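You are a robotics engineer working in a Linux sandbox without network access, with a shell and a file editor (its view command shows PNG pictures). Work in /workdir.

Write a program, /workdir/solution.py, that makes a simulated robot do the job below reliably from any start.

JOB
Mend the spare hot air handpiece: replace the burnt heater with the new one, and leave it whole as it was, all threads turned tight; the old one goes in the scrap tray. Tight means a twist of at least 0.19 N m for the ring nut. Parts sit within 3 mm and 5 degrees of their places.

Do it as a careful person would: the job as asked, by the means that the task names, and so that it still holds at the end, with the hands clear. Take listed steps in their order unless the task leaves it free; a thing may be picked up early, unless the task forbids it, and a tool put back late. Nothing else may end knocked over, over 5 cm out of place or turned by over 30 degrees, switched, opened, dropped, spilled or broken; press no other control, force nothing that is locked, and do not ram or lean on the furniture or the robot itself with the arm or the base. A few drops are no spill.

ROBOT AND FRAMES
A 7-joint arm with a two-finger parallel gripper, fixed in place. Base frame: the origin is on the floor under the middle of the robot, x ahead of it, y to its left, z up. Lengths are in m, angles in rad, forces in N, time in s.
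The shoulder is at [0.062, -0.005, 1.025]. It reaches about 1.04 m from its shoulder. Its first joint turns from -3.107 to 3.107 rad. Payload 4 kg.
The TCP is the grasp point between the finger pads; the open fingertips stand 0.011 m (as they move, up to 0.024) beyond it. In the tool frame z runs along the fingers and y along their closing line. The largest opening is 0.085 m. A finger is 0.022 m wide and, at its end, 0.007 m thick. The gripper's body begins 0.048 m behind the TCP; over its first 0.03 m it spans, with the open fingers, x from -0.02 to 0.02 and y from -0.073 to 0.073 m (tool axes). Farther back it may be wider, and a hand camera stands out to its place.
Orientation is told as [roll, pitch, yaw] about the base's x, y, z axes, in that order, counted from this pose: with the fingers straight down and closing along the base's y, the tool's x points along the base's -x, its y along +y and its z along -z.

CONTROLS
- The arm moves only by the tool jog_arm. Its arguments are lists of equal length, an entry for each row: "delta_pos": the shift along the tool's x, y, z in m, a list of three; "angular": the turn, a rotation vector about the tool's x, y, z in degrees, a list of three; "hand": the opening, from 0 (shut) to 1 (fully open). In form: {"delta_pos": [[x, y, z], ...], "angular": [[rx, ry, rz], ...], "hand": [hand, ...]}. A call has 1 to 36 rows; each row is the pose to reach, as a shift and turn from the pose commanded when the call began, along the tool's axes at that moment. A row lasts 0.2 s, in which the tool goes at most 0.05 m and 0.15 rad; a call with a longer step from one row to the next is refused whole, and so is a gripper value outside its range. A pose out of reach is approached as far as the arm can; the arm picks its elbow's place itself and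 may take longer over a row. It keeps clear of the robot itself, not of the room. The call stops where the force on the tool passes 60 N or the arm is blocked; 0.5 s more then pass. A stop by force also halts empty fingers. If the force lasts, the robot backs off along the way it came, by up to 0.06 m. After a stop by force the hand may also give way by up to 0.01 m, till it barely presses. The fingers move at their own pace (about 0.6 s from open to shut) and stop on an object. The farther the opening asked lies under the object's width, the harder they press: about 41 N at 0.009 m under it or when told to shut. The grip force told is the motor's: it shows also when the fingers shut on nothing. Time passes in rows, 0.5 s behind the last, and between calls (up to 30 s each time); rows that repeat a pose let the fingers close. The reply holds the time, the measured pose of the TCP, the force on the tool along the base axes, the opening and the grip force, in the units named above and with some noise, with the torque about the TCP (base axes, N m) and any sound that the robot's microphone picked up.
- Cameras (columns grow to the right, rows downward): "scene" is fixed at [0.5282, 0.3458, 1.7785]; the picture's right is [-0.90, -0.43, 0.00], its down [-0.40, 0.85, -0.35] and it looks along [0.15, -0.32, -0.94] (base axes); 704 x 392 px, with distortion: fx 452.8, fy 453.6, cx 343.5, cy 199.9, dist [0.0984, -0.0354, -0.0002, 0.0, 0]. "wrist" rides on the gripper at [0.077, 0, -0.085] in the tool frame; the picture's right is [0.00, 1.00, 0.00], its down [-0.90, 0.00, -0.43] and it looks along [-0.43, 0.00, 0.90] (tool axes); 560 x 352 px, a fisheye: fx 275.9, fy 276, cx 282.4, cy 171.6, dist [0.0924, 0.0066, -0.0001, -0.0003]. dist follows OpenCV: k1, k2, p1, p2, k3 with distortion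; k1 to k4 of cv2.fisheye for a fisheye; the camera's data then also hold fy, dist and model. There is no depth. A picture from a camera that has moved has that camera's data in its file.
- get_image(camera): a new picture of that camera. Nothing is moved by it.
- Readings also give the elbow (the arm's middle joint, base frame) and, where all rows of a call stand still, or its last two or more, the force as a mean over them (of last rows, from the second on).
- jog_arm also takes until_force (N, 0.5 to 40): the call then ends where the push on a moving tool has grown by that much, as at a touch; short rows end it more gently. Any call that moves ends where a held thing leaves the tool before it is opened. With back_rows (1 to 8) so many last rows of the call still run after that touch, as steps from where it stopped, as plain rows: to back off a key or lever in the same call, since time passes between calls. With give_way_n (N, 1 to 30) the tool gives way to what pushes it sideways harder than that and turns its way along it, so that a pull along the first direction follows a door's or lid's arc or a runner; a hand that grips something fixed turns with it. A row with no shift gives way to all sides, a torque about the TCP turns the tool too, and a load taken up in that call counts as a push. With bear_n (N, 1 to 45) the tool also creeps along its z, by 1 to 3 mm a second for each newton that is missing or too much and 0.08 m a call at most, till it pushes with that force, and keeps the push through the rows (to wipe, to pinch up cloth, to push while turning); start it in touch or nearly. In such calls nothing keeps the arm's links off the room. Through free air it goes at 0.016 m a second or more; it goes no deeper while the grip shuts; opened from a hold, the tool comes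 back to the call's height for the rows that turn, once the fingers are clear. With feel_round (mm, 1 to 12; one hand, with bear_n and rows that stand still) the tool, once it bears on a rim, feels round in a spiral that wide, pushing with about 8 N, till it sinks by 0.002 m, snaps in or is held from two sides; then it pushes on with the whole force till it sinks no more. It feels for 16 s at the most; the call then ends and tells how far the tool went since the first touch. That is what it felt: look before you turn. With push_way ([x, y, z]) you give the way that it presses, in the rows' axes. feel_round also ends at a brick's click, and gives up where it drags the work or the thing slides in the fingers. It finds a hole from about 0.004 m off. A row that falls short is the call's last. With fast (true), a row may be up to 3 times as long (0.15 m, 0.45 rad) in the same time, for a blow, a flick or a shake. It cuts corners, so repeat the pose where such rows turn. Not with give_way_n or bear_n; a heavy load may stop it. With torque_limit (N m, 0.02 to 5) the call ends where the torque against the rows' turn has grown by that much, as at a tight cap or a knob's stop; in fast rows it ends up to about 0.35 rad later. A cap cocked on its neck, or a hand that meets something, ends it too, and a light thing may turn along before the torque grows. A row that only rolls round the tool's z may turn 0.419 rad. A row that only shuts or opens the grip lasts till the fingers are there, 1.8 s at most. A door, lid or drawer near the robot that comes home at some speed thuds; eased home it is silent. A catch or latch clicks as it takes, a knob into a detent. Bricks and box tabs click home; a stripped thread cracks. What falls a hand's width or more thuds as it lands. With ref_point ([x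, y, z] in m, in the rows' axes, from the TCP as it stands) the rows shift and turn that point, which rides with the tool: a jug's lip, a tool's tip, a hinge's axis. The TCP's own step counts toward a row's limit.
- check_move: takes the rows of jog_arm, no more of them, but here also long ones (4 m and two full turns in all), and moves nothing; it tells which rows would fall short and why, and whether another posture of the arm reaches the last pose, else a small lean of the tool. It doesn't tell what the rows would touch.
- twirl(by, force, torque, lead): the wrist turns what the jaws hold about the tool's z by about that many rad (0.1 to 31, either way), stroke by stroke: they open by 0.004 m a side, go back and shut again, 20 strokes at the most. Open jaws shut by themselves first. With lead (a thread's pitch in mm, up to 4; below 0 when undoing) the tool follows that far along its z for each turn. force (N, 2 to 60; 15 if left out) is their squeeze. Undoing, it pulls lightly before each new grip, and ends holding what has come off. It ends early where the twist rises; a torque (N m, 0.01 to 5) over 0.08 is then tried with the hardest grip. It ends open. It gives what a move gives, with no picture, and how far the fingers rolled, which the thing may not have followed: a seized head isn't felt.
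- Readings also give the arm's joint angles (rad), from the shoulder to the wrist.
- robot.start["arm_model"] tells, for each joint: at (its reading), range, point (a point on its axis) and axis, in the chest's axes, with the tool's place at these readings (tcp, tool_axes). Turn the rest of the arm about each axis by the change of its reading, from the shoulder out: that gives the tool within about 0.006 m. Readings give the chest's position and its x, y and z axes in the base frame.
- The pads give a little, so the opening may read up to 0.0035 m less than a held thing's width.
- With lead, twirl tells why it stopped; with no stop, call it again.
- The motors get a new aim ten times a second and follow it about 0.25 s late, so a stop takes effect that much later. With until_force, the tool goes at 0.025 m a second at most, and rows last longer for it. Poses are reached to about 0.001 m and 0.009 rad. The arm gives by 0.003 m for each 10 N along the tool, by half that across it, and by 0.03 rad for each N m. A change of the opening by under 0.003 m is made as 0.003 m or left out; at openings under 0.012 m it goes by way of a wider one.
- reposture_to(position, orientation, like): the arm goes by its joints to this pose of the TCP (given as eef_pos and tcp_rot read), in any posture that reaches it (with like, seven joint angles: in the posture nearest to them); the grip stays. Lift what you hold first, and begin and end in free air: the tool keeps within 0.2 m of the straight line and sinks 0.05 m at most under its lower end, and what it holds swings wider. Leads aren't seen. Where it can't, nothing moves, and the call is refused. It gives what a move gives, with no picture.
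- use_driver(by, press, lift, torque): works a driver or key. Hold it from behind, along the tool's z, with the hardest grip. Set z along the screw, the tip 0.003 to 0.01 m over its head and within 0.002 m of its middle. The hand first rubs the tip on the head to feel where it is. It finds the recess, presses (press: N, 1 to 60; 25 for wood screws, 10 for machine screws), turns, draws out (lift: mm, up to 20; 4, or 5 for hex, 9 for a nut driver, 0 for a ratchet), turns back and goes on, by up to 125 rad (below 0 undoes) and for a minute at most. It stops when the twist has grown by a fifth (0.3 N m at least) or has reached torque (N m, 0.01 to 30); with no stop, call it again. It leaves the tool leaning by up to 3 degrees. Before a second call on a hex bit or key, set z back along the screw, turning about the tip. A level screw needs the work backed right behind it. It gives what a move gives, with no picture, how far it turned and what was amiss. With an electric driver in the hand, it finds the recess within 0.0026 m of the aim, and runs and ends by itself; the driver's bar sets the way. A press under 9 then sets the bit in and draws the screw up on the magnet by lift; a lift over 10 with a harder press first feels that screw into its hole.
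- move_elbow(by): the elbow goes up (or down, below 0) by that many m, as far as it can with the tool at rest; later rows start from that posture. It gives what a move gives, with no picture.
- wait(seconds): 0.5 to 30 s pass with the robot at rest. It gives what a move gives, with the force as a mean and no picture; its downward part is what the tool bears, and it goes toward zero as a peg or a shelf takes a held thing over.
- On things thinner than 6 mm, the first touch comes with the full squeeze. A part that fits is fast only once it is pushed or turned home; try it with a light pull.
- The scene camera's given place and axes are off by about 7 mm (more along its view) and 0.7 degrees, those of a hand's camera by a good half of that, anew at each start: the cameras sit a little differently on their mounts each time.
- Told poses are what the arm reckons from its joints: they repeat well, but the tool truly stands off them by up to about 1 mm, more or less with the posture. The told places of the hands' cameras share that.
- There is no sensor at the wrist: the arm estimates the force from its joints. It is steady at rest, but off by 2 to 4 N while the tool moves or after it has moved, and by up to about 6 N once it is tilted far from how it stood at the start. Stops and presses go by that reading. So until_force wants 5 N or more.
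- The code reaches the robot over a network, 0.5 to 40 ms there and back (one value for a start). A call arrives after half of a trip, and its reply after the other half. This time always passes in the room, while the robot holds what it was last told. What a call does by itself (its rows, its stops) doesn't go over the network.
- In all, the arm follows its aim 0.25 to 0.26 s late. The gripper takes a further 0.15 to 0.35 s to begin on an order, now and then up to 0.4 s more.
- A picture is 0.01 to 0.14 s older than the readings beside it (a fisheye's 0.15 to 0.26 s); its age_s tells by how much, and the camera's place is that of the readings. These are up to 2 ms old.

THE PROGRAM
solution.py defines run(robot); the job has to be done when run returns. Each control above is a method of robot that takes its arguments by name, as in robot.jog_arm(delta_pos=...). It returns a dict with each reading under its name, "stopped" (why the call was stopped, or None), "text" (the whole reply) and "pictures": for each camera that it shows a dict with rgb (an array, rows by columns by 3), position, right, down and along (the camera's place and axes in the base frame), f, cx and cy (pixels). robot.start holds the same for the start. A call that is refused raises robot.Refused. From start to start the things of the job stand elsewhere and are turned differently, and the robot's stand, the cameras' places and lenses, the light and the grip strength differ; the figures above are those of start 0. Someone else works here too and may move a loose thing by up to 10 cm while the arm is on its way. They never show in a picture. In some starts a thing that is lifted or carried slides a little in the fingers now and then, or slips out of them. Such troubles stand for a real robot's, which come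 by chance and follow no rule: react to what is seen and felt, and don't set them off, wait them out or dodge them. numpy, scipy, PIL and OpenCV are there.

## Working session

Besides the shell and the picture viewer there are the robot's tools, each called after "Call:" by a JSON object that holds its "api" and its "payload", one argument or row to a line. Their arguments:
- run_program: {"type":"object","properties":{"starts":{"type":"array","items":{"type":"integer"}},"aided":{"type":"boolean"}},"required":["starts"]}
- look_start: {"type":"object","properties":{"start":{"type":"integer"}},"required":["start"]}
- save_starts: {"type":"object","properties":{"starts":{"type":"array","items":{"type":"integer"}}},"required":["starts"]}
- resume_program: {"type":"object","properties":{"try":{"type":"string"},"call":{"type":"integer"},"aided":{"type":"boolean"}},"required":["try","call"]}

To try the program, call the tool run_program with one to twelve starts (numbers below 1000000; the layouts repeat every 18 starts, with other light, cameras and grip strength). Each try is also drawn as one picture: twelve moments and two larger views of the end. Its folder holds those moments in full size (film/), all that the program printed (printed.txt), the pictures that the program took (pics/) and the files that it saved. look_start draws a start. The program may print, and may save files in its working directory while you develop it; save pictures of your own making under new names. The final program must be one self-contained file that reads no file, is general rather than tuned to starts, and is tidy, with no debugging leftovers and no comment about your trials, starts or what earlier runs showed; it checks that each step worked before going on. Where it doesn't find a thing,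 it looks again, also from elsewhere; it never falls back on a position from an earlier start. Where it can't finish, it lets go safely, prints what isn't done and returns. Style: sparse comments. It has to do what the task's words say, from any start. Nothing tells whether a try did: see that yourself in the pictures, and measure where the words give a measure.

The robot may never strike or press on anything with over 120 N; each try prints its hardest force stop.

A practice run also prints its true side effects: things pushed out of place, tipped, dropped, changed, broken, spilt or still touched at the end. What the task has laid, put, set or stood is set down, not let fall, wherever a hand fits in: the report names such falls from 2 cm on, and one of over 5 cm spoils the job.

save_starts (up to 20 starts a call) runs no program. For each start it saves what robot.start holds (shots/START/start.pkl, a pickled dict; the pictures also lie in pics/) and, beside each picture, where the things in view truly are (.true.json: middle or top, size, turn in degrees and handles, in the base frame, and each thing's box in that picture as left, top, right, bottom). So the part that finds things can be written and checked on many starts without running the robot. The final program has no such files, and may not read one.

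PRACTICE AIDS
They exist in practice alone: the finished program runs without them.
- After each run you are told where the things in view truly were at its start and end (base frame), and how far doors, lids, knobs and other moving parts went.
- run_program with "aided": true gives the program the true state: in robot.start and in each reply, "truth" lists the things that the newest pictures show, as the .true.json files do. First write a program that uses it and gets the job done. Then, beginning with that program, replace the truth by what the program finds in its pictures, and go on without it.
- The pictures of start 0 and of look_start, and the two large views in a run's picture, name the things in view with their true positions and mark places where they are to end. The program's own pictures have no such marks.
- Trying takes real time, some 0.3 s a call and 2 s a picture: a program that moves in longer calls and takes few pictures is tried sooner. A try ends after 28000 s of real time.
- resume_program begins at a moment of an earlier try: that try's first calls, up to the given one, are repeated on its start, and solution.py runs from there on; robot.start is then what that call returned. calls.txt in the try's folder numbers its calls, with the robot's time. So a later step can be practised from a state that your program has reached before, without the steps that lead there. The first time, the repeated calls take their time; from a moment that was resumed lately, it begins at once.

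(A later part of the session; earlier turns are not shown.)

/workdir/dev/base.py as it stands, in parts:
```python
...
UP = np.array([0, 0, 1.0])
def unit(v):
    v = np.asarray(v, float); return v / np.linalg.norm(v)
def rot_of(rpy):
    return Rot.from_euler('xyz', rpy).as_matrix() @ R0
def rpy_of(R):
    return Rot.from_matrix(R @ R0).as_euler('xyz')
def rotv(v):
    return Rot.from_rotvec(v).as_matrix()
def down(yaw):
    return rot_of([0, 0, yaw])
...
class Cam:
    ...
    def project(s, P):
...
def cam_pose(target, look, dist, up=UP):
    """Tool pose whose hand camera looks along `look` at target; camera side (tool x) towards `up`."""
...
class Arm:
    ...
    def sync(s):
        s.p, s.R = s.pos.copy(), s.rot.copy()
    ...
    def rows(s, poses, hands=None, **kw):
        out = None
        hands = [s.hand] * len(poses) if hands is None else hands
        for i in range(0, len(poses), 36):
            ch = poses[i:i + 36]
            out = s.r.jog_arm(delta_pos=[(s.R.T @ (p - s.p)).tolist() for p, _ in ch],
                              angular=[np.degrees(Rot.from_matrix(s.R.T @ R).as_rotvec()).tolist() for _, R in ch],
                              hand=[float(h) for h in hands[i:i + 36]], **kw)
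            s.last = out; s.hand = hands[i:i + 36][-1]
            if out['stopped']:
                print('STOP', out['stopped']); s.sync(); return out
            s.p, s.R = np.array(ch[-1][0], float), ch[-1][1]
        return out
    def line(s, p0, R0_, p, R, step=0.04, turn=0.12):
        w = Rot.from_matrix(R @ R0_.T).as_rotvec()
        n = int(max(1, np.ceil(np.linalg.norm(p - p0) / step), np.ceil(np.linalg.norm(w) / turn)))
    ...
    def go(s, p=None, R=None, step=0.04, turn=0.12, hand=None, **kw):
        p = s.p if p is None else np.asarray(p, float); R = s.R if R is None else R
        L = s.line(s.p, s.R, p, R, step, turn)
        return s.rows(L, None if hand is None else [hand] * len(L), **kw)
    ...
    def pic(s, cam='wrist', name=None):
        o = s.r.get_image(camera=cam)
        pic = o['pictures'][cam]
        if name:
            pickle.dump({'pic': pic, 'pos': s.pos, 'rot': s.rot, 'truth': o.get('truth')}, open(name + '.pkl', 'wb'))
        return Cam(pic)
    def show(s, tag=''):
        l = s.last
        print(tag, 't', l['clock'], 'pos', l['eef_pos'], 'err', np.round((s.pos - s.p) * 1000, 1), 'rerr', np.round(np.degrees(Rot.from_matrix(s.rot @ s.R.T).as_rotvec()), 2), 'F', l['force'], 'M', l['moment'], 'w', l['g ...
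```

```bash
cd /workdir; cat > dev/e1.py <<'EOF'
def run(robot):
    a = Arm(robot)
    A, B = np.array([0.924, -0.052, 0.74]), np.array([0.577, -0.279, 0.74])
    TA, TB = np.array([1.009, -0.173, 0.99]), np.array([0.677, -0.411, 0.99])
    n = unit(np.cross(B - A, UP)); n = n if n[1] < 0 else -n
    look = unit(n * 1.0 - UP * 0.9)
    a.go([0.55, 0.0, 1.15]); a.show()
    k = 0
    for v, us in ((0.72, (0.15, 0.38, 0.62, 0.85)), (0.45, (0.85, 0.62, 0.38, 0.15)), (0.18, (0.27, 0.73))):
        for u in us:
            t = (A + (B - A) * u) * (1 - v) + (TA + (TB - TA) * u) * v
            lk = look if v > 0.5 else unit(n * 0.7 - UP)
            p, R = cam_pose(t, lk, 0.15 if v > 0.3 else 0.17, up=-UP)
            if k == 0: a.go(p + UP * 0.1, R)
            a.go(p, R); a.go(); a.show(f'card{k}'); a.pic(name=f'card{k}'); k += 1
    a.go(a.p + UP * 0.25)
    H = np.array([0.701, -0.057, 0.97])
    a.go(H + UP * 0.12, down(0)); a.go(H + UP * 0.04); a.go(); a.show('top'); a.pic(name='top')
    p, R = cam_pose(H - UP * 0.06, unit([1, 0, -1]), 0.17, up=-UP); print(p)
    a.go(H + UP * 0.08)
    p, R = cam_pose(H - UP * 0.08, unit([1, 0, -0.6]), 0.2, up=-UP); print(p)
    a.go(p + UP * 0.1, R); a.go(p, R); a.go(); a.show('side'); a.pic(name='side')
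    a.go(a.p + UP * 0.12)
    a.go([0.831, 0.03, 1.08], down(1.0))
    for nm, t in (('heater', [0.831, 0.002, 0.749]), ('block', [0.85, 0.085, 0.755])):
        a.go(np.array(t) + UP * 0.05, down(-1.0 if 0 else 1.0)); a.go(); a.show(nm); a.pic(name=nm)
    a.go(a.p + UP * 0.25)
EOF
cat dev/base.py dev/e1.py > solution.py
```

```text
(no output)
```

Call:
{"api": "run_program", "payload": {
  "starts": [0],
  "aided": true
}}

```text
start 0: the program ran to its end; ended at 47 s after 51 calls; force stops 0; side effects: none; picture: runs/003_start0/film.png
truly, at the start (base frame, m): steel barrel middle [0.701, -0.057, 0.896], turned -135.0 degrees; heat guard middle [0.701, -0.057, 0.879], turned -135.0 degrees; new heater middle [0.831, 0.002, 0.749], turned -107.0 degrees; ring nut middle [0.701, -0.057, 0.849], turned -135.0 degrees; air nozzle middle [0.701, -0.057, 0.953], turned -135.0 degrees; scrap top [0.754, 0.154, 0.744], turned -113.0 degrees
truly, at the end (base frame, m): steel barrel middle [0.701, -0.057, 0.896], turned -135.0 degrees; heat guard middle [0.701, -0.057, 0.879], turned -135.0 degrees; new heater middle [0.831, 0.002, 0.749], turned -107.0 degrees; ring nut middle [0.701, -0.057, 0.849], turned -135.0 degrees; air nozzle middle [0.701, -0.057, 0.953], turned -135.0 degrees; scrap top [0.754, 0.154, 0.744], turned -113.0 degrees; leaflet middle [0.817, -0.267, 0.873], turned -144.0 degrees
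rerr [ 5.9  10.9  30.39] F [0.7, -0.1, -0.4] M [0.1, 0.16, -0.01] w 0.0852 0.0 q [-0.41, 0.634, -0.047, 1.056, 0.094, 1.274, 3.046] None
card3 t 15.8 pos [0.5851, -0.3346, 1.0278] err [-110.1   -2.3   56.4] rerr [ 5.9  10.9  30.39] F [1.2, -0.1, -0.4] M [0.12, 0.16, 0.12] w 0.0852 0.0 q [-0.759, 0.682, -0.445, 1.014, 0.339, 1.318, 3.065] None
card4 t 17.6 pos [0.5415, -0.319, 0.9693] err [-133.7  -12.1   65. ] rerr [ 5.91 11.05 30.33] F [0.6, -0.3, 0.2] M [0.34, 0.03, -0.06] w 0.0852 0.1 q [-0.744, 0.77, -0.421, 1.021, 0.339, 1.45, 3.061] None
card5 t 19.5 pos [0.582, -0.2331, 0.965] err [-171.5   20.5   60.7] rerr [ 5.86 11.09 30.32] F [0.5, -1.6, -0.5] M [0.26, 0.22, 0.04] w 0.0852 0.1 q [-0.588, 0.764, -0.428, 1.049, 0.333, 1.438, 2.894] None
card6 t 21.4 pos [0.6232, -0.144, 0.9607] err [-211.9   53.9   56.4] rerr [ 5.86 11.09 30.32] F [0.2, -1.2, -0.3] M [0.2, -0.19, 0.03] w 0.0852 0.1 q [-0.414, 0.798, -0.428, 0.997, 0.335, 1.461, 2.735] None
card7 t 23.3 pos [0.6639, -0.058, 0.9567] err [-249.5   86.6   52.4] rerr [ 5.95 11.01 30.27] F [-0.5, -0.4, -0.6] M [0.26, -0.03, -0.15] w 0.0852 0.2 q [-0.236, 0.874, -0.417, 0.852, 0.339, 1.527, 2.606] None
card8 t 25.2 pos [0.5854, -0.0788, 0.9193] err [-256.8   50.5   66.1] rerr [ 5.82 11.05 30.32] F [0.7, -0.3, -0.9] M [0.38, -0.02, 0.02] w 0.0852 0.1 q [-0.368, 0.716, -0.443, 1.306, 0.33, 1.25, 2.585] None
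card9 t 27.5 pos [0.5029, -0.2501, 0.9288] err [-181.   -15.4   75.6] rerr [ 5.86 11.09 30.32] F [0.8, 1.5, 0.2] M [0.0, 0.17, 0.01] w 0.0852 0.0 q [-0.745, 0.648, -0.452, 1.403, 0.335, 1.21, 2.925] None
top t 32.4 pos [0.5267, -0.2239, 1.0766] err [-174.3 -166.9   66.6] rerr [ -0.46   4.28 -13.82] F [-1.1, 0.0, -0.6] M [0.17, -0.15, 0.02] w 0.0852 0.2 q [-0.838, 0.731, -1.007, 0.969, 0.607, 1.773, 2.96] None
[ 0.68178362 -0.057       0.97585135]
[ 0.64066129 -0.057       0.96465941]
side t 36.8 pos [0.4652, -0.209, 1.0359] err [-175.5 -152.    71.2] rerr [ -0.34   4.26 -13.8 ] F [0.8, -0.6, 0.4] M [0.18, -0.01, -0.03] w 0.0852 0.2 q [-1.717, 0.52, -1.618, 1.937, 0.778, 0.805, 2.702] None
heater t 42.9 pos [0.6213, -0.2081, 0.8667] err [-209.7 -210.1   67.7] rerr [  5.04 -12.66 -42.13] F [-0.6, -1.5, 1.1] M [0.18, -0.01, 0.06] w 0.0852 0.0 q [-0.986, 1.395, -1.731, 1.436, 1.52, 1.545, 2.934] None
block t 44.8 pos [0.6885, -0.1596, 0.8882] err [-161.5 -244.6   83.2] rerr [  5.04 -12.66 -42.07] F [0.0, -0.7, 0.1] M [0.22, -0.21, -0.08] w 0.0852 0.1 q [-0.778, 1.36, -1.712, 1.206, 1.52, 1.566, 2.955] None
```

```bash
cd /workdir; ls runs/003_start0 runs/003_start0/*/ | head -80; head -c 2500 runs/003_start0/printed.txt; head -20 runs/003_start0/calls.txt | cut -c1-300
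```

```text
runs/003_start0:
block.pkl
calls.txt
card0.pkl
card1.pkl
card2.pkl
card3.pkl
card4.pkl
card5.pkl
card6.pkl
card7.pkl
card8.pkl
card9.pkl
film
film.png
heater.pkl
pics
printed.txt
side.pkl
solution.py
top.pkl

runs/003_start0/film/:
00_0s.png
01_6s.png
02_12s.png
03_12s.png
04_17s.png
05_23s.png
06_30s.png
07_35s.png
08_40s.png
09_40s.png
10_47s.png
11_47s.png

runs/003_start0/pics/:
000_scene.json
000_scene.png
000_wrist.json
000_wrist.png
006_wrist.json
006_wrist.png
009_wrist.json
009_wrist.png
013_wrist.json
013_wrist.png
016_wrist.json
016_wrist.png
020_wrist.json
020_wrist.png
023_wrist.json
023_wrist.png
026_wrist.json
026_wrist.png
030_wrist.json
030_wrist.png
033_wrist.json
033_wrist.png
036_wrist.json
036_wrist.png
042_wrist.json
042_wrist.png
048_wrist.json
048_wrist.png
054_wrist.json
054_wrist.png
057_wrist.json
057_wrist.png
 t 2.9 pos [0.5497, 0.0013, 1.1499] err [-0.3  1.3 -0.1] rerr [0. 0. 0.] F [0.5, -0.8, 0.2] M [0.36, -0.07, -0.08] w 0.0852 0.1 q [-0.134, 0.457, -0.26, 0.948, 0.117, 1.749, 3.063] None
card0 t 8.6 pos [0.7037, -0.0726, 1.0154] err [-226.8   95.2   44. ] rerr [ 5.9  10.9  30.39] F [0.4, -0.5, -1.0] M [0.25, -0.03, 0.0] w 0.0852 0.0 q [-0.063, 0.747, -0.005, 0.867, 0.12, 1.375, 2.737] None
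card1 t 10.5 pos [0.6643, -0.1585, 1.0194] err [-188.9   63.4   48. ] rerr [ 5.94 10.94 30.33] F [0.6, -0.9, -0.3] M [0.37, -0.09, -0.06] w 0.0852 0.1 q [-0.227, 0.667, -0.028, 1.007, 0.112, 1.302, 2.878] None
card2 t 12.3 pos [0.6241, -0.2478, 1.0238] err [-148.4   30.5   52.4] rerr [ 5.9  10.9  30.39] F [0.7, -0.1, -0.4] M [0.1, 0.16, -0.01] w 0.0852 0.0 q [-0.41, 0.634, -0.047, 1.056, 0.094, 1.274, 3.046] None
card3 t 15.8 pos [0.5851, -0.3346, 1.0278] err [-110.1   -2.3   56.4] rerr [ 5.9  10.9  30.39] F [1.2, -0.1, -0.4] M [0.12, 0.16, 0.12] w 0.0852 0.0 q [-0.759, 0.682, -0.445, 1.014, 0.339, 1.318, 3.065] None
card4 t 17.6 pos [0.5415, -0.319, 0.9693] err [-133.7  -12.1   65. ] rerr [ 5.91 11.05 30.33] F [0.6, -0.3, 0.2] M [0.34, 0.03, -0.06] w 0.0852 0.1 q [-0.744, 0.77, -0.421, 1.021, 0.339, 1.45, 3.061] None
card5 t 19.5 pos [0.582, -0.2331, 0.965] err [-171.5   20.5   60.7] rerr [ 5.86 11.09 30.32] F [0.5, -1.6, -0.5] M [0.26, 0.22, 0.04] w 0.0852 0.1 q [-0.588, 0.764, -0.428, 1.049, 0.333, 1.438, 2.894] None
card6 t 21.4 pos [0.6232, -0.144, 0.9607] err [-211.9   53.9   56.4] rerr [ 5.86 11.09 30.32] F [0.2, -1.2, -0.3] M [0.2, -0.19, 0.03] w 0.0852 0.1 q [-0.414, 0.798, -0.428, 0.997, 0.335, 1.461, 2.735] None
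card7 t 23.3 pos [0.6639, -0.058, 0.9567] err [-249.5   86.6   52.4] rerr [ 5.95 11.01 30.27] F [-0.5, -0.4, -0.6] M [0.26, -0.03, -0.15] w 0.0852 0.2 q [-0.236, 0.874, -0.417, 0.852, 0.339, 1.527, 2.606] None
card8 t 25.2 pos [0.5854, -0.0788, 0.9193] err [-256.8   50.5   66.1] rerr [ 5.82 11.05 30.32] F [0.7, -0.3, -0.9] M [0.38, -0.02, 0.02] w 0.0852 0.1 q [-0.368, 0.716, -0.443, 1.306, 0.33, 1.25, 2.585] None
card9 t 27.5 pos [0.5029, -0.2501, 0.9288] err [-181.   -15.4   75.6] rerr [ 5.86 11.09 30.32] F [0.8, 1.5, 0.2] M [0.0, 0.17, 0.01] w 0.0852 0.0 q [-0.745, 0.648, -0.452, 1.403, 0.335, 1.21, 2.925] None
top t 32.4 pos [0.5267, -0.2239, 1.0766] err [-174.3 -166.9   66.6] rerr [ -0.46   4.28 -13.82] F [-1.1, 0.0, -0.6] M [0.17, -0.15, 0.02] w 0.0852 0.2 q [-0.838, 0.731, -1.007, 0.969, 0.607, 1.773, 2.96] None
[ 0.68178362 -0.057       0.97585131 2.9 s jog_arm
2 6.1 s jog_arm
3 7.8 s jog_arm
4 8.6 s jog_arm
5 8.6 s get_image
6 9.7 s jog_arm
7 10.5 s jog_arm
8 10.5 s get_image
9 11.6 s jog_arm
10 12.3 s jog_arm
11 12.4 s get_image
12 14.3 s jog_arm
13 15.8 s jog_arm
14 15.8 s get_image
15 16.9 s jog_arm
16 17.6 s jog_arm
17 17.6 s get_image
18 18.8 s jog_arm
19 19.5 s jog_arm
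20 19.5 s get_image
```

View /workdir/runs/003_start0/film.png

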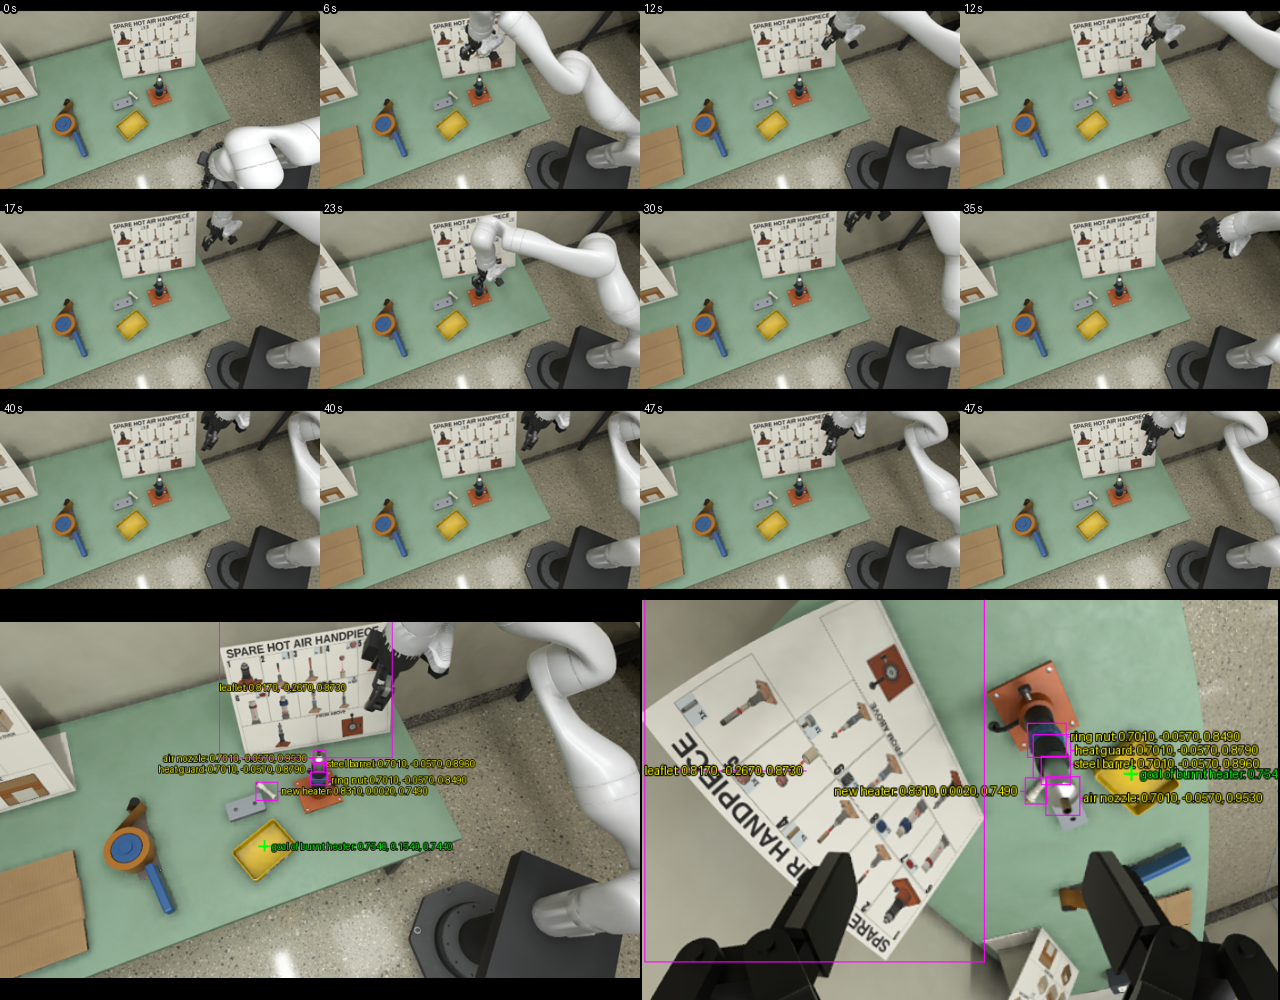

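```bash
cd /workdir; python3 - <<'EOF'
s=open('dev/base.py').read()
s=s.replace("""            s.p, s.R = np.array(ch[-1][0], float), ch[-1][1]
""","""            s.p, s.R = np.array(ch[-1][0], float), ch[-1][1]
            if 'short' in out['text'] or np.linalg.norm(s.pos - s.p) > 0.02 or Rot.from_matrix(s.rot @ s.R.T).magnitude() > 0.06:
                print('SHORT', out['text']); s.sync(); return out
""")
s+='''
    def posture(s, p, R, like=None):
        kw = {} if like is None else {'like': [float(x) for x in like]}
        s.last = s.r.reposture_to(position=[float(x) for x in p], orientation=rpy_of(R).tolist(), **kw)
        s.p, s.R = np.array(p, float), R
        return s.last

class Kin:
    def __init__(s, st):
        m = st['arm_model']; C = np.array(st['chest axes']).T; c = np.array(st['chest position'])
        s.q0 = np.array(m['at']); s.lim = np.array(m['range'])
        s.pt = np.array(m['point']) @ C.T + c; s.ax = np.array([unit(a) for a in m['axis']]) @ C.T
        s.tcp = C @ m['tcp'] + c; s.T = C @ np.array(m['tool_axes']).T
    def fk(s, q):
        R = np.eye(3); t = np.zeros(3); pts = []; axs = []
        for i in range(7):
            pts.append(R @ s.pt[i] + t); axs.append(R @ s.ax[i])
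            Q = rotv(axs[-1] * (q[i] - s.q0[i]))
            R, t = Q @ R, Q @ (t - pts[-1]) + pts[-1]
        return R @ s.tcp + t, R @ s.T, np.array(pts), np.array(axs)
    def ik(s, p, R, q, keep=0.0, it=60):
        q = np.array(q, float)
        for _ in range(it):
            P, T, pts, axs = s.fk(q)
            e = np.r_[p - P, 0.3 * Rot.from_matrix(R @ T.T).as_rotvec()]
            J = np.vstack([np.cross(axs, P - pts).T, 0.3 * axs.T])
            Ji = J.T @ np.linalg.inv(J @ J.T + 1e-4 * np.eye(6))
            dq = Ji @ e
            if keep:
                z = np.zeros(7); z[2] = -q[2] * keep; dq += z - Ji @ (J @ z)
            q += dq * min(1, 0.3 / (np.abs(dq).max() + 1e-9))
            if np.abs(dq).max() < 1e-4: break
        return q, np.linalg.norm(e)
'''
open('dev/base.py','w').write(s)
EOF
cat > dev/e1.py <<'EOF'
def run(robot):
    a = Arm(robot)
    A, B = np.array([0.924, -0.052, 0.74]), np.array([0.577, -0.279, 0.74])
    TA, TB = np.array([1.009, -0.173, 0.99]), np.array([0.677, -0.411, 0.99])
    n = unit(np.cross(B - A, UP)); n = n if n[1] < 0 else -n
    look = unit(n * 1.0 - UP * 0.9)
    a.go([0.55, 0.0, 1.15], down(-1.0)); a.show(); print(a.last['text'])
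    k = 0
    for v, us in ((0.72, (0.15, 0.38, 0.62, 0.85)), (0.45, (0.85, 0.62, 0.38, 0.15)), (0.18, (0.27, 0.73))):
        for u in us:
            t = (A + (B - A) * u) * (1 - v) + (TA + (TB - TA) * u) * v
            lk = look if v > 0.5 else unit(n * 0.7 - UP)
            p, R = cam_pose(t, lk, 0.15 if v > 0.3 else 0.17, up=-UP)
            if k == 0: a.go(p + UP * 0.1, R)
            a.go(p, R); a.go(); a.show(f'card{k}'); a.pic(name=f'card{k}'); k += 1
    a.go(a.p + UP * 0.25)
    H = np.array([0.701, -0.057, 0.97])
    a.go(H + UP * 0.12, down(-1.5)); a.go(H + UP * 0.04); a.go(); a.show('top'); a.pic(name='top')
    a.go(H + UP * 0.1)
    a.go(H + [0, 0.1, 0.1])
    p, R = cam_pose(H - UP * 0.08, unit([0, -1, -0.6]), 0.22, up=-UP); print(p)
    a.go(p + UP * 0.1, R); a.go(p, R); a.go(); a.show('side'); a.pic(name='side')
    a.go(a.p + UP * 0.12)
    a.go([0.84, 0.05, 1.08], down(-1.0))
    for nm, t in (('heater', [0.831, 0.002, 0.749]), ('block', [0.85, 0.085, 0.755])):
        a.go(np.array(t) + UP * 0.05, down(-1.0)); a.go(); a.show(nm); a.pic(name=nm)
    a.go(a.p + UP * 0.25)
EOF
cat dev/base.py dev/e1.py > solution.py
python3 - <<'EOF'
import sys; sys.path.insert(0,'dev')
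from base import *
s=pickle.load(open('shots/0/start.pkl','rb'))
k=Kin(s)
print(k.fk(np.zeros(7)))
print(k.fk([-0.134, 0.457, -0.26, 0.948, 0.117, 1.749, 3.063])[0], k.fk([-0.778, 1.36, -1.712, 1.206, 1.52, 1.566, 2.955])[0])
A, B = np.array([0.924, -0.052, 0.74]), np.array([0.577, -0.279, 0.74])
TA, TB = np.array([1.009, -0.173, 0.99]), np.array([0.677, -0.411, 0.99])
n = unit(np.cross(B - A, UP)); n = n if n[1] < 0 else -n
look = unit(n * 1.0 - UP * 0.9)
q=np.array(s['joint angles'])
for v, us in ((0.72, (0.15, 0.38, 0.62, 0.85)), (0.45, (0.85, 0.62, 0.38, 0.15)), (0.18, (0.27, 0.73))):
    for u in us:
        t = (A + (B - A) * u) * (1 - v) + (TA + (TB - TA) * u) * v
        lk = look if v > 0.5 else unit(n * 0.7 - UP)
        p, R = cam_pose(t, lk, 0.15 if v > 0.3 else 0.17, up=-UP)
        q,e=k.ik(p,R,q); print(p.round(3),q.round(2),round(e,4))
EOF
```

```text
(array([6.02166349e-02, 1.35314749e-03, 2.06948220e+00]), array([[-1.00000159e+00,  2.80018976e-05,  6.80215837e-06],
       [-2.79521573e-05, -1.00000147e+00, -3.77926118e-05],
       [ 6.63109193e-06, -3.86428488e-05,  1.00000013e+00]]), array([[ 6.01000000e-02,  1.20000000e-05,  8.96400000e-01],
       [ 6.00874772e-02, -5.36385754e-03,  1.02480000e+00],
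       [ 6.00890527e-02, -1.17581824e-02,  1.23514834e+00],
       [ 6.00800775e-02, -5.33984437e-03,  1.44556548e+00],
       [ 6.00812266e-02,  9.85744733e-04,  1.65400984e+00],
       [ 6.01020656e-02,  1.16701084e-03,  1.75998222e+00],
       [ 6.01867429e-02,  1.34425781e-03,  1.92738217e+00]]), array([[ 0.00000000e+00,  0.00000000e+00,  1.00000000e+00],
       [-1.68730903e-04,  1.00000001e+00,  0.00000000e+00],
       [ 2.33812855e-05,  3.14019840e-05, -1.00000000e+00],
       [-1.83919667e-04,  1.00000000e+00,  2.98939487e-05],
       [ 4.68939233e-05,  7.50715499e-05, -1.00000002e+00],
       [-1.60168067e-04,  1.00000000e+00,  8.41538633e-05],
       [-6.80215748e-06,  3.77926069e-05, -9.99999999e-01]]))
[5.49598849e-01 8.05599501e-04 1.14999393e+00] [ 0.68864982 -0.15912196  0.88776935]
[ 0.931 -0.168  0.971] [-0.08  1.34  0.03 -0.12  0.25  1.61  2.31] 0.094
[ 0.853 -0.222  0.971] [-0.17  1.31  0.04 -0.12  0.23  1.64  2.39] 0.0361
[ 0.772 -0.278  0.971] [-0.28  1.46  0.04 -0.52  0.22  1.89  2.53] 0.0
[ 0.695 -0.332  0.971] [-0.41  1.6   0.05 -0.93  0.2   2.13  2.69] 0.0
[ 0.675 -0.307  0.904] [-0.41  1.66 -0.03 -0.86  0.15  2.2   2.67] 0.0
[ 0.753 -0.254  0.904] [-0.3   1.48 -0.06 -0.38  0.17  1.92  2.52] 0.0
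[ 0.835 -0.198  0.904] [-0.21  1.24 -0.09  0.22  0.19  1.54  2.36] 0.0429
[ 0.913 -0.145  0.904] [-0.12  1.26 -0.1   0.22  0.21  1.49  2.28] 0.099
[ 0.842 -0.129  0.853] [-0.12  1.31 -0.11  0.22  0.23  1.49  2.26] 0.0308
[ 0.684 -0.235  0.853] [-0.37  0.93 -0.14  1.04  0.25  1.06  2.34] 0.0
```

```bash
cd /workdir; cat > dev/views.py <<'EOF'
import sys; sys.path.insert(0,'dev')
from base import *
s=pickle.load(open('shots/0/start.pkl','rb'))
k=Kin(s)
A, B = np.array([0.924, -0.052, 0.74]), np.array([0.577, -0.279, 0.74])
TA, TB = np.array([1.009, -0.173, 0.99]), np.array([0.677, -0.411, 0.99])
N=unit(np.cross(B-A,TA-A)); N=N if N[2]>0 else -N
H=np.array([0.701,-0.057,0.97])
sph=[((0,y,0.01),0.015) for y in (-.045,0,.045)]+[((0,y,-0.05),0.025) for y in (-.05,0,.05)]+[((0,0,z),0.05) for z in (-.1,-.15,-.2,-.25,-.3)]+[((.077,0,-.1),.035),((-.06,0,-.18),.04)]
P=np.array([p for p,_ in sph]); r=np.array([x for _,x in sph])
def clear(p,R):
    W=P@R.T+p
    d1=(W-A)@N-r
    d2=np.linalg.norm(W-np.column_stack([np.full(len(W),H[0]),np.full(len(W),H[1]),np.clip(W[:,2],0.74,0.96)]),axis=1)-r-0.025
    return min(d1.min(),d2.min(),(W[:,2]-r-0.77).min())
rng=np.random.default_rng(0)
out=[]
q=np.array([-0.1,0.8,0,1.0,0,0.8,1.0])
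for v, us in ((0.72, (0.15, 0.38, 0.62, 0.85)), (0.45, (0.85, 0.62, 0.38, 0.15)), (0.18, (0.27, 0.73))):
    for u in us:
        t = (A + (B - A) * u) * (1 - v) + (TA + (TB - TA) * u) * v
        best=None
        for i in range(1500):
            lk=unit(-N+rng.normal(size=3)*0.25); d=rng.uniform(0.11,0.22); up=unit(np.array([0.8,0.55,0])*-1+rng.normal(size=3)*1.0)
            p,R=cam_pose(t,lk,d,up)
            c=d/(-lk@N)
            if best and c>best[0]: continue
            if clear(p,R)<0.02: continue
            w=p-R[:,2]*0.31
            if np.linalg.norm(w-[0.06,0,1.025])>0.70: continue
            if R[2,2]>-0.35: continue
            if R[:,0]@np.array([0.8,0.55,0])<0.3: continue
            qq,e=k.ik(p,R,q,keep=0.1)
            if e>1e-3 or (qq<k.lim[:,0]+.15).any() or (qq>k.lim[:,1]-.15).any(): continue
            best=(c,p,R,qq)
        print(round(best[0],3),best[1].round(3),best[2][:,2].round(2),best[3].round(2)); q=best[3]
        out.append((best[1].round(4).tolist(),rpy_of(best[2]).round(4).tolist()))
print(out)
open('tmp/views.txt','w').write(repr(out))
EOF
python3 dev/views.py
```

```text
0.168 [ 0.883 -0.153  0.954] [ 0.74 -0.39 -0.54] [0.19 0.92 0.5  1.25 0.49 0.13 0.24]
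0.161 [ 0.831 -0.213  0.973] [ 0.45 -0.36 -0.82] [-0.17  0.9  -0.03  0.86  0.41  0.87  1.79]
0.17 [ 0.725 -0.26   0.953] [ 0.74 -0.43 -0.52] [-0.15  0.66  0.2   1.81 -0.37 -0.33  1.22]
0.166 [ 0.648 -0.311  0.949] [ 0.74 -0.5  -0.46] [-0.4   0.62  0.02  2.03 -0.26 -0.61  1.48]
0.169 [ 0.637 -0.274  0.895] [ 0.57 -0.55 -0.61] [-0.14  0.66  0.16  1.97 -0.84 -0.44  2.85]
0.177 [ 0.708 -0.232  0.909] [ 0.59 -0.27 -0.76] [-0.12  0.67  0.3   1.66 -0.6   0.16  2.52]
0.181 [ 0.801 -0.181  0.916] [ 0.44 -0.22 -0.87] [-0.14  0.87  0.1   1.06  0.08  0.73  1.58]
0.167 [ 0.875 -0.096  0.868] [ 0.55 -0.75 -0.38] [ 0.37  1.26  0.43  0.93  1.05  0.81 -1.63]
0.234 [ 0.82  -0.053  0.846] [ 0.3  -0.69 -0.66] [ 0.23  1.22 -0.01  0.74  0.93  1.19  0.72]
0.172 [ 0.661 -0.222  0.844] [ 0.4  -0.34 -0.85] [-0.26  0.73 -0.04  1.67  0.86  0.36  1.02]
[([0.8829, -0.153, 0.9541], [0.9702, 0.2771, -2.2376]), ([0.8311, -0.2134, 0.973], [0.4066, -0.4761, -1.4259]), ([0.7247, -0.2597, 0.9528], [0.9616, 0.4093, -2.3671]), ([0.6483, -0.3112, 0.9485], [1.0843, 0.1878, -2.2613]), ([0.6365, -0.2738, 0.8951], [0.6825, -0.6633, -1.6925]), ([0.7079, -0.2315, 0.9095], [0.6296, -0.3308, -1.5827]), ([0.8011, -0.1809, 0.9159], [0.4854, -0.1598, -1.7417]), ([0.8747, -0.0962, 0.8675], [0.6856, 1.0646, 2.9573]), ([0.8198, -0.0532, 0.8464], [0.609, -0.6351, -2.0282]), ([0.6609, -0.2221, 0.8436], [0.4461, -0.3374, -1.6809])]
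```

```bash
cd /workdir; cat > dev/e1.py <<EOF
V = $(cat tmp/views.txt)
def run(robot):
    a = Arm(robot); kin = Kin(robot.start)
    def visit(p, R, name, off=np.array([-0.1, 0.04, 0.12])):
        p = np.array(p)
        q, e = kin.ik(p + off, R, [0, 0.6, 0, 1.3, 0, 0.8, 0], keep=0.1)
        q[6] = (q[6] + np.pi) % (2 * np.pi) - np.pi
        try: a.posture(p + off, R, q)
        except robot.Refused as ex: print(name, ex); return
        a.go(p, R); a.go(); a.show(name); a.pic(name=name); a.go(p + off, R)
    for k, (p, o) in enumerate(V):
        visit(p, rot_of(o), f'card{k}', np.array([-0.12, 0.02, 1.1 - p[2]]))
    H = np.array([0.701, -0.057, 0.97])
    visit(H + UP * 0.03, down(np.pi), 'top', np.array([-0.05, 0, 0.08]))
    p, R = cam_pose(H - UP * 0.03, unit([1, 0, -0.35]), 0.13, up=UP); visit(p, R, 'side', np.array([-0.05, 0, 0.15]))
    p, R = cam_pose(H - UP * 0.12, unit([1, 0, -0.55]), 0.15, up=UP); visit(p, R, 'side2', np.array([-0.05, 0, 0.25]))
    for nm, t in (('heater', [0.831, 0.002, 0.749]), ('block', [0.85, 0.085, 0.755])):
        R = rotv([0, -0.5, 0]) @ down(np.pi)
        visit(np.array(t) - R[:, 2] * 0.035, R, nm, np.array([-0.1, 0.05, 0.3]))
EOF
cat dev/base.py dev/e1.py > solution.py
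```

```text
(no output)
```

Call:
{"api": "run_program", "payload": {
  "starts": [0],
  "aided": true
}}

```text
start 0: the program ran to its end; ended at 148 s after 71 calls; force stops 0; side effects: none; picture: runs/004_start0/film.png
truly, at the start (base frame, m): steel barrel middle [0.701, -0.057, 0.896], turned -135.0 degrees; heat guard middle [0.701, -0.057, 0.879], turned -135.0 degrees; new heater middle [0.831, 0.002, 0.749], turned -107.0 degrees; ring nut middle [0.701, -0.057, 0.849], turned -135.0 degrees; air nozzle middle [0.701, -0.057, 0.953], turned -135.0 degrees; scrap top [0.754, 0.154, 0.744], turned -113.0 degrees
truly, at the end (base frame, m): steel barrel middle [0.701, -0.057, 0.896], turned -135.0 degrees; heat guard middle [0.701, -0.057, 0.879], turned -135.0 degrees; new heater middle [0.831, 0.002, 0.749], turned -107.0 degrees; ring nut middle [0.701, -0.057, 0.849], turned -135.0 degrees; air nozzle middle [0.701, -0.057, 0.953], turned -135.0 degrees; scrap top [0.754, 0.154, 0.744], turned -113.0 degrees; scrap tray middle [0.754, 0.154, 0.755], turned -113.0 degrees; heater stand middle [0.856, 0.07, 0.748], turned -135.0 degrees
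52 0.0 q [-0.175, 0.902, -0.028, 0.86, 0.407, 0.864, 1.794] None
card2 t 29.6 pos [0.725, -0.26, 0.9524] err [ 0.3 -0.3 -0.4] rerr [-0.06 -0.04  0.09] F [-1.2, -1.6, 0.5] M [0.22, 0.03, 0.14] w 0.0852 0.1 q [0.148, 0.733, 0.67, 1.819, 0.354, -0.325, 0.312] None
card3 t 41.2 pos [0.6483, -0.3109, 0.9486] err [0.  0.3 0.1] rerr [0.05 0.13 0.1 ] F [-0.8, 0.1, 0.4] M [-0.03, 0.07, -0.12] w 0.0852 0.1 q [-0.461, 0.621, -0.065, 2.025, 2.827, 0.616, -1.574] None
card4 t 54.0 pos [0.6367, -0.2736, 0.8952] err [0.2 0.2 0.1] rerr [ 0.03  0.07 -0.2 ] F [-0.4, -0.1, 0.2] M [0.09, 0.08, -0.01] w 0.0852 0.1 q [-0.351, 0.668, -0.141, 1.955, 2.157, 0.578, -0.052] None
card5 t 62.2 pos [0.7075, -0.2316, 0.9091] err [-0.4 -0.1 -0.4] rerr [0.16 0.08 0.07] F [0.0, 0.1, 1.3] M [0.18, 0.17, -0.14] w 0.0852 0.1 q [-0.262, 0.656, 0.079, 1.655, 0.215, 0.141, 1.773] None
card6 t 68.7 pos [0.8012, -0.1806, 0.9158] err [ 0.1  0.3 -0.1] rerr [-0.05  0.09  0.26] F [-0.9, 0.0, 0.2] M [0.07, -0.1, -0.04] w 0.0852 0.0 q [-0.178, 0.871, 0.019, 1.054, 0.175, 0.733, 1.531] None
card7 t 82.8 pos [0.8742, -0.0959, 0.8672] err [-0.5  0.3 -0.3] rerr [-0.02 -0.02  0.13] F [-0.7, -1.2, -1.0] M [0.0, -0.23, -0.19] w 0.0852 0.0 q [0.241, 1.241, 0.094, 0.93, 1.382, 0.965, -1.709] None
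card8 t 95.4 pos [0.8194, -0.0532, 0.8466] err [-0.4  0.   0.2] rerr [0.17 0.07 0.08] F [-1.3, -1.4, -1.3] M [0.07, -0.33, -0.18] w 0.0852 0.0 q [0.251, 1.216, 0.058, 0.742, 0.864, 1.173, 0.737] None
card9 t 103.6 pos [0.6606, -0.2221, 0.8435] err [-0.3  0.  -0.1] rerr [-0.15 -0.03 -0.16] F [-1.7, -1.4, 0.2] M [0.3, -0.38, 0.1] w 0.0852 0.1 q [-0.129, 0.73, 0.171, 1.677, 0.517, 0.283, 1.3] None
top t 112.8 pos [0.701, -0.0565, 1.0001] err [0.  0.5 0.1] rerr [ 0.    0.11 -0.03] F [0.3, -0.3, -1.3] M [0.3, -0.16, -0.04] w 0.0852 0.0 q [-0.079, 0.902, 0.042, 0.59, -0.031, 1.651, 0.101] None
side it found no way there; nothing moved
side2 t 126.0 pos [0.6503, -0.0569, 0.8402] err [ 0.4  0.1 -0.3] rerr [ 0.07 -0.15 -0.21] F [-1.8, 0.1, 2.1] M [0.05, 0.3, 0.17] w 0.0852 0.0 q [-0.215, 1.267, -0.014, 2.248, 0.218, -1.876, 0.091] None
heater t 138.3 pos [0.814, 0.002, 0.78] err [-0.2 -0.   0.3] rerr [-0.1   0.06 -0.15] F [-0.3, 0.5, 0.4] M [-0.1, -0.05, 0.29] w 0.0852 0.0 q [-0.01, 1.019, -0.026, 1.216, 0.059, 0.407, -0.047] None
block t 145.2 pos [0.8331, 0.085, 0.7857] err [-0.1  0.  -0. ] rerr [-0.1   0.06 -0.15] F [0.4, -0.1, -0.1] M [-0.02, 0.21, -0.07] w 0.0852 0.1 q [0.143, 1.061, 0.021, 1.089, 0.105, 0.497, -0.22] None
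```

```bash
cd /workdir; cat > dev/card.py <<'EOF'
import sys; sys.path.insert(0,'dev')
from base import *
from PIL import Image
A, B = np.array([0.924, -0.052, 0.74]), np.array([0.577, -0.279, 0.74])
TA, TB = np.array([1.009, -0.173, 0.99]), np.array([0.677, -0.411, 0.99])
ims=[];k=0
for v, us in ((0.72, (0.15, 0.38, 0.62, 0.85)), (0.45, (0.85, 0.62, 0.38, 0.15)), (0.18, (0.27, 0.73))):
    for u in us:
        t = (A + (B - A) * u) * (1 - v) + (TA + (TB - TA) * u) * v
        d=pickle.load(open(f'runs/004_start0/card{k}.pkl','rb')); c=Cam(d['pic'])
        ex=unit(B-A); ey=unit(TA-A-ex*((TA-A)@ex))
        X,Y=np.meshgrid(np.linspace(-.085,.085,680),np.linspace(.065,-.065,520))
        uv=c.project(t+X[...,None]*ex+Y[...,None]*ey).astype('f4')
        ims.append(cv2.remap(c.rgb,uv[...,0],uv[...,1],cv2.INTER_CUBIC)); k+=1
Image.fromarray(np.vstack([np.hstack(ims[0:2]),np.hstack(ims[2:4])])).save('tmp/c0.png')
Image.fromarray(np.vstack([np.hstack([ims[7],ims[6]]),np.hstack([ims[5],ims[4]]),np.hstack(ims[8:10])])).save('tmp/c1.png')
ims=[cv2.resize(pickle.load(open(f'runs/004_start0/{n}.pkl','rb'))['pic']['rgb'],None,fx=1.5,fy=1.5,interpolation=cv2.INTER_CUBIC) for n in ('top','side2','heater','block')]
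Image.fromarray(np.vstack([np.hstack(ims[0:2]),np.hstack(ims[2:4])])).save('tmp/c2.png')
for n in ('top','block'):
    print(pickle.load(open(f'runs/004_start0/{n}.pkl','rb'))['truth'])
EOF
python3 dev/card.py
```

```text
[{'name': 'steel barrel', 'centre': [0.701, -0.057, 0.896], 'size': [0.03, 0.03, 0.102], 'yaw': -135.0, 'tilt': 0, 'foot_top_z': [0.845, 0.947]}, {'name': 'heat guard', 'centre': [0.701, -0.057, 0.879], 'size': [0.036, 0.036, 0.036], 'yaw': -135.0, 'tilt': 0, 'foot_top_z': [0.861, 0.897]}, {'name': 'new heater', 'centre': [0.831, 0.002, 0.749], 'size': [0.021, 0.021, 0.068], 'yaw': -107.0, 'tilt': 93, 'foot_top_z': [0.733, 0.766]}, {'name': 'ring nut', 'centre': [0.701, -0.057, 0.849], 'size': [0.043, 0.043, 0.025], 'yaw': -135.0, 'tilt': 0, 'foot_top_z': [0.836, 0.861]}, {'name': 'air nozzle', 'centre': [0.701, -0.057, 0.953], 'size': [0.03, 0.03, 0.034], 'yaw': -135.0, 'tilt': 1, 'foot_top_z': [0.936, 0.97]}, {'name': 'scrap', 'top': [0.754, 0.154, 0.744], 'size': [0.134, 0.094], 'yaw': -113.0}, {'name': 'leaflet', 'centre': [0.817, -0.267, 0.873], 'size': [0.42, 0.193, 0.265], 'yaw': -144.0, 'tilt': 0, 'foot_top_z': [0.74, 1.005]}, {'name': 'heater stand', 'centre': [0.856, 0.07, 0.748], 'size': [0.1, 0.05, 0.017], 'yaw': -135.0, 'tilt': 0, 'foot_top_z': [0.74, 0.757]}, {'name': 'scrap tray', 'centre': [0.754, 0.154, 0.755], 'size': [0.14, 0.1, 0.03], 'yaw': -113.0, 'tilt': 0, 'foot_top_z': [0.74, 0.77]}]
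[{'name': 'steel barrel', 'centre': [0.701, -0.057, 0.896], 'size': [0.03, 0.03, 0.102], 'yaw': -135.0, 'tilt': 0, 'foot_top_z': [0.845, 0.947]}, {'name': 'heat guard', 'centre': [0.701, -0.057, 0.879], 'size': [0.036, 0.036, 0.036], 'yaw': -135.0, 'tilt': 0, 'foot_top_z': [0.861, 0.897]}, {'name': 'new heater', 'centre': [0.831, 0.002, 0.749], 'size': [0.021, 0.021, 0.068], 'yaw': -107.0, 'tilt': 93, 'foot_top_z': [0.733, 0.766]}, {'name': 'ring nut', 'centre': [0.701, -0.057, 0.849], 'size': [0.043, 0.043, 0.025], 'yaw': -135.0, 'tilt': 0, 'foot_top_z': [0.836, 0.861]}, {'name': 'air nozzle', 'centre': [0.701, -0.057, 0.953], 'size': [0.03, 0.03, 0.034], 'yaw': -135.0, 'tilt': 1, 'foot_top_z': [0.936, 0.97]}, {'name': 'scrap', 'top': [0.754, 0.154, 0.744], 'size': [0.134, 0.094], 'yaw': -113.0}, {'name': 'heater stand', 'centre': [0.856, 0.07, 0.748], 'size': [0.1, 0.05, 0.017], 'yaw': -135.0, 'tilt': 0, 'foot_top_z': [0.74, 0.757]}, {'name': 'scrap tray', 'centre': [0.754, 0.154, 0.755], 'size': [0.14, 0.1, 0.03], 'yaw': -113.0, 'tilt': 0, 'foot_top_z': [0.74, 0.77]}, {'name': 'blue tape gun', 'centre': [1.017, 0.311, 0.769], 'size': [0.307, 0.125, 0.058], 'yaw': -35.0, 'tilt': 0, 'foot_top_z': [0.74, 0.798], 'handles': [[0.931, 0.35, 0.769]]}, {'name': 'leaflet', 'centre': [0.817, -0.267, 0.873], 'size': [0.42, 0.193, 0.265], 'yaw': -144.0, 'tilt': 0, 'foot_top_z': [0.74, 1.005]}]
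```

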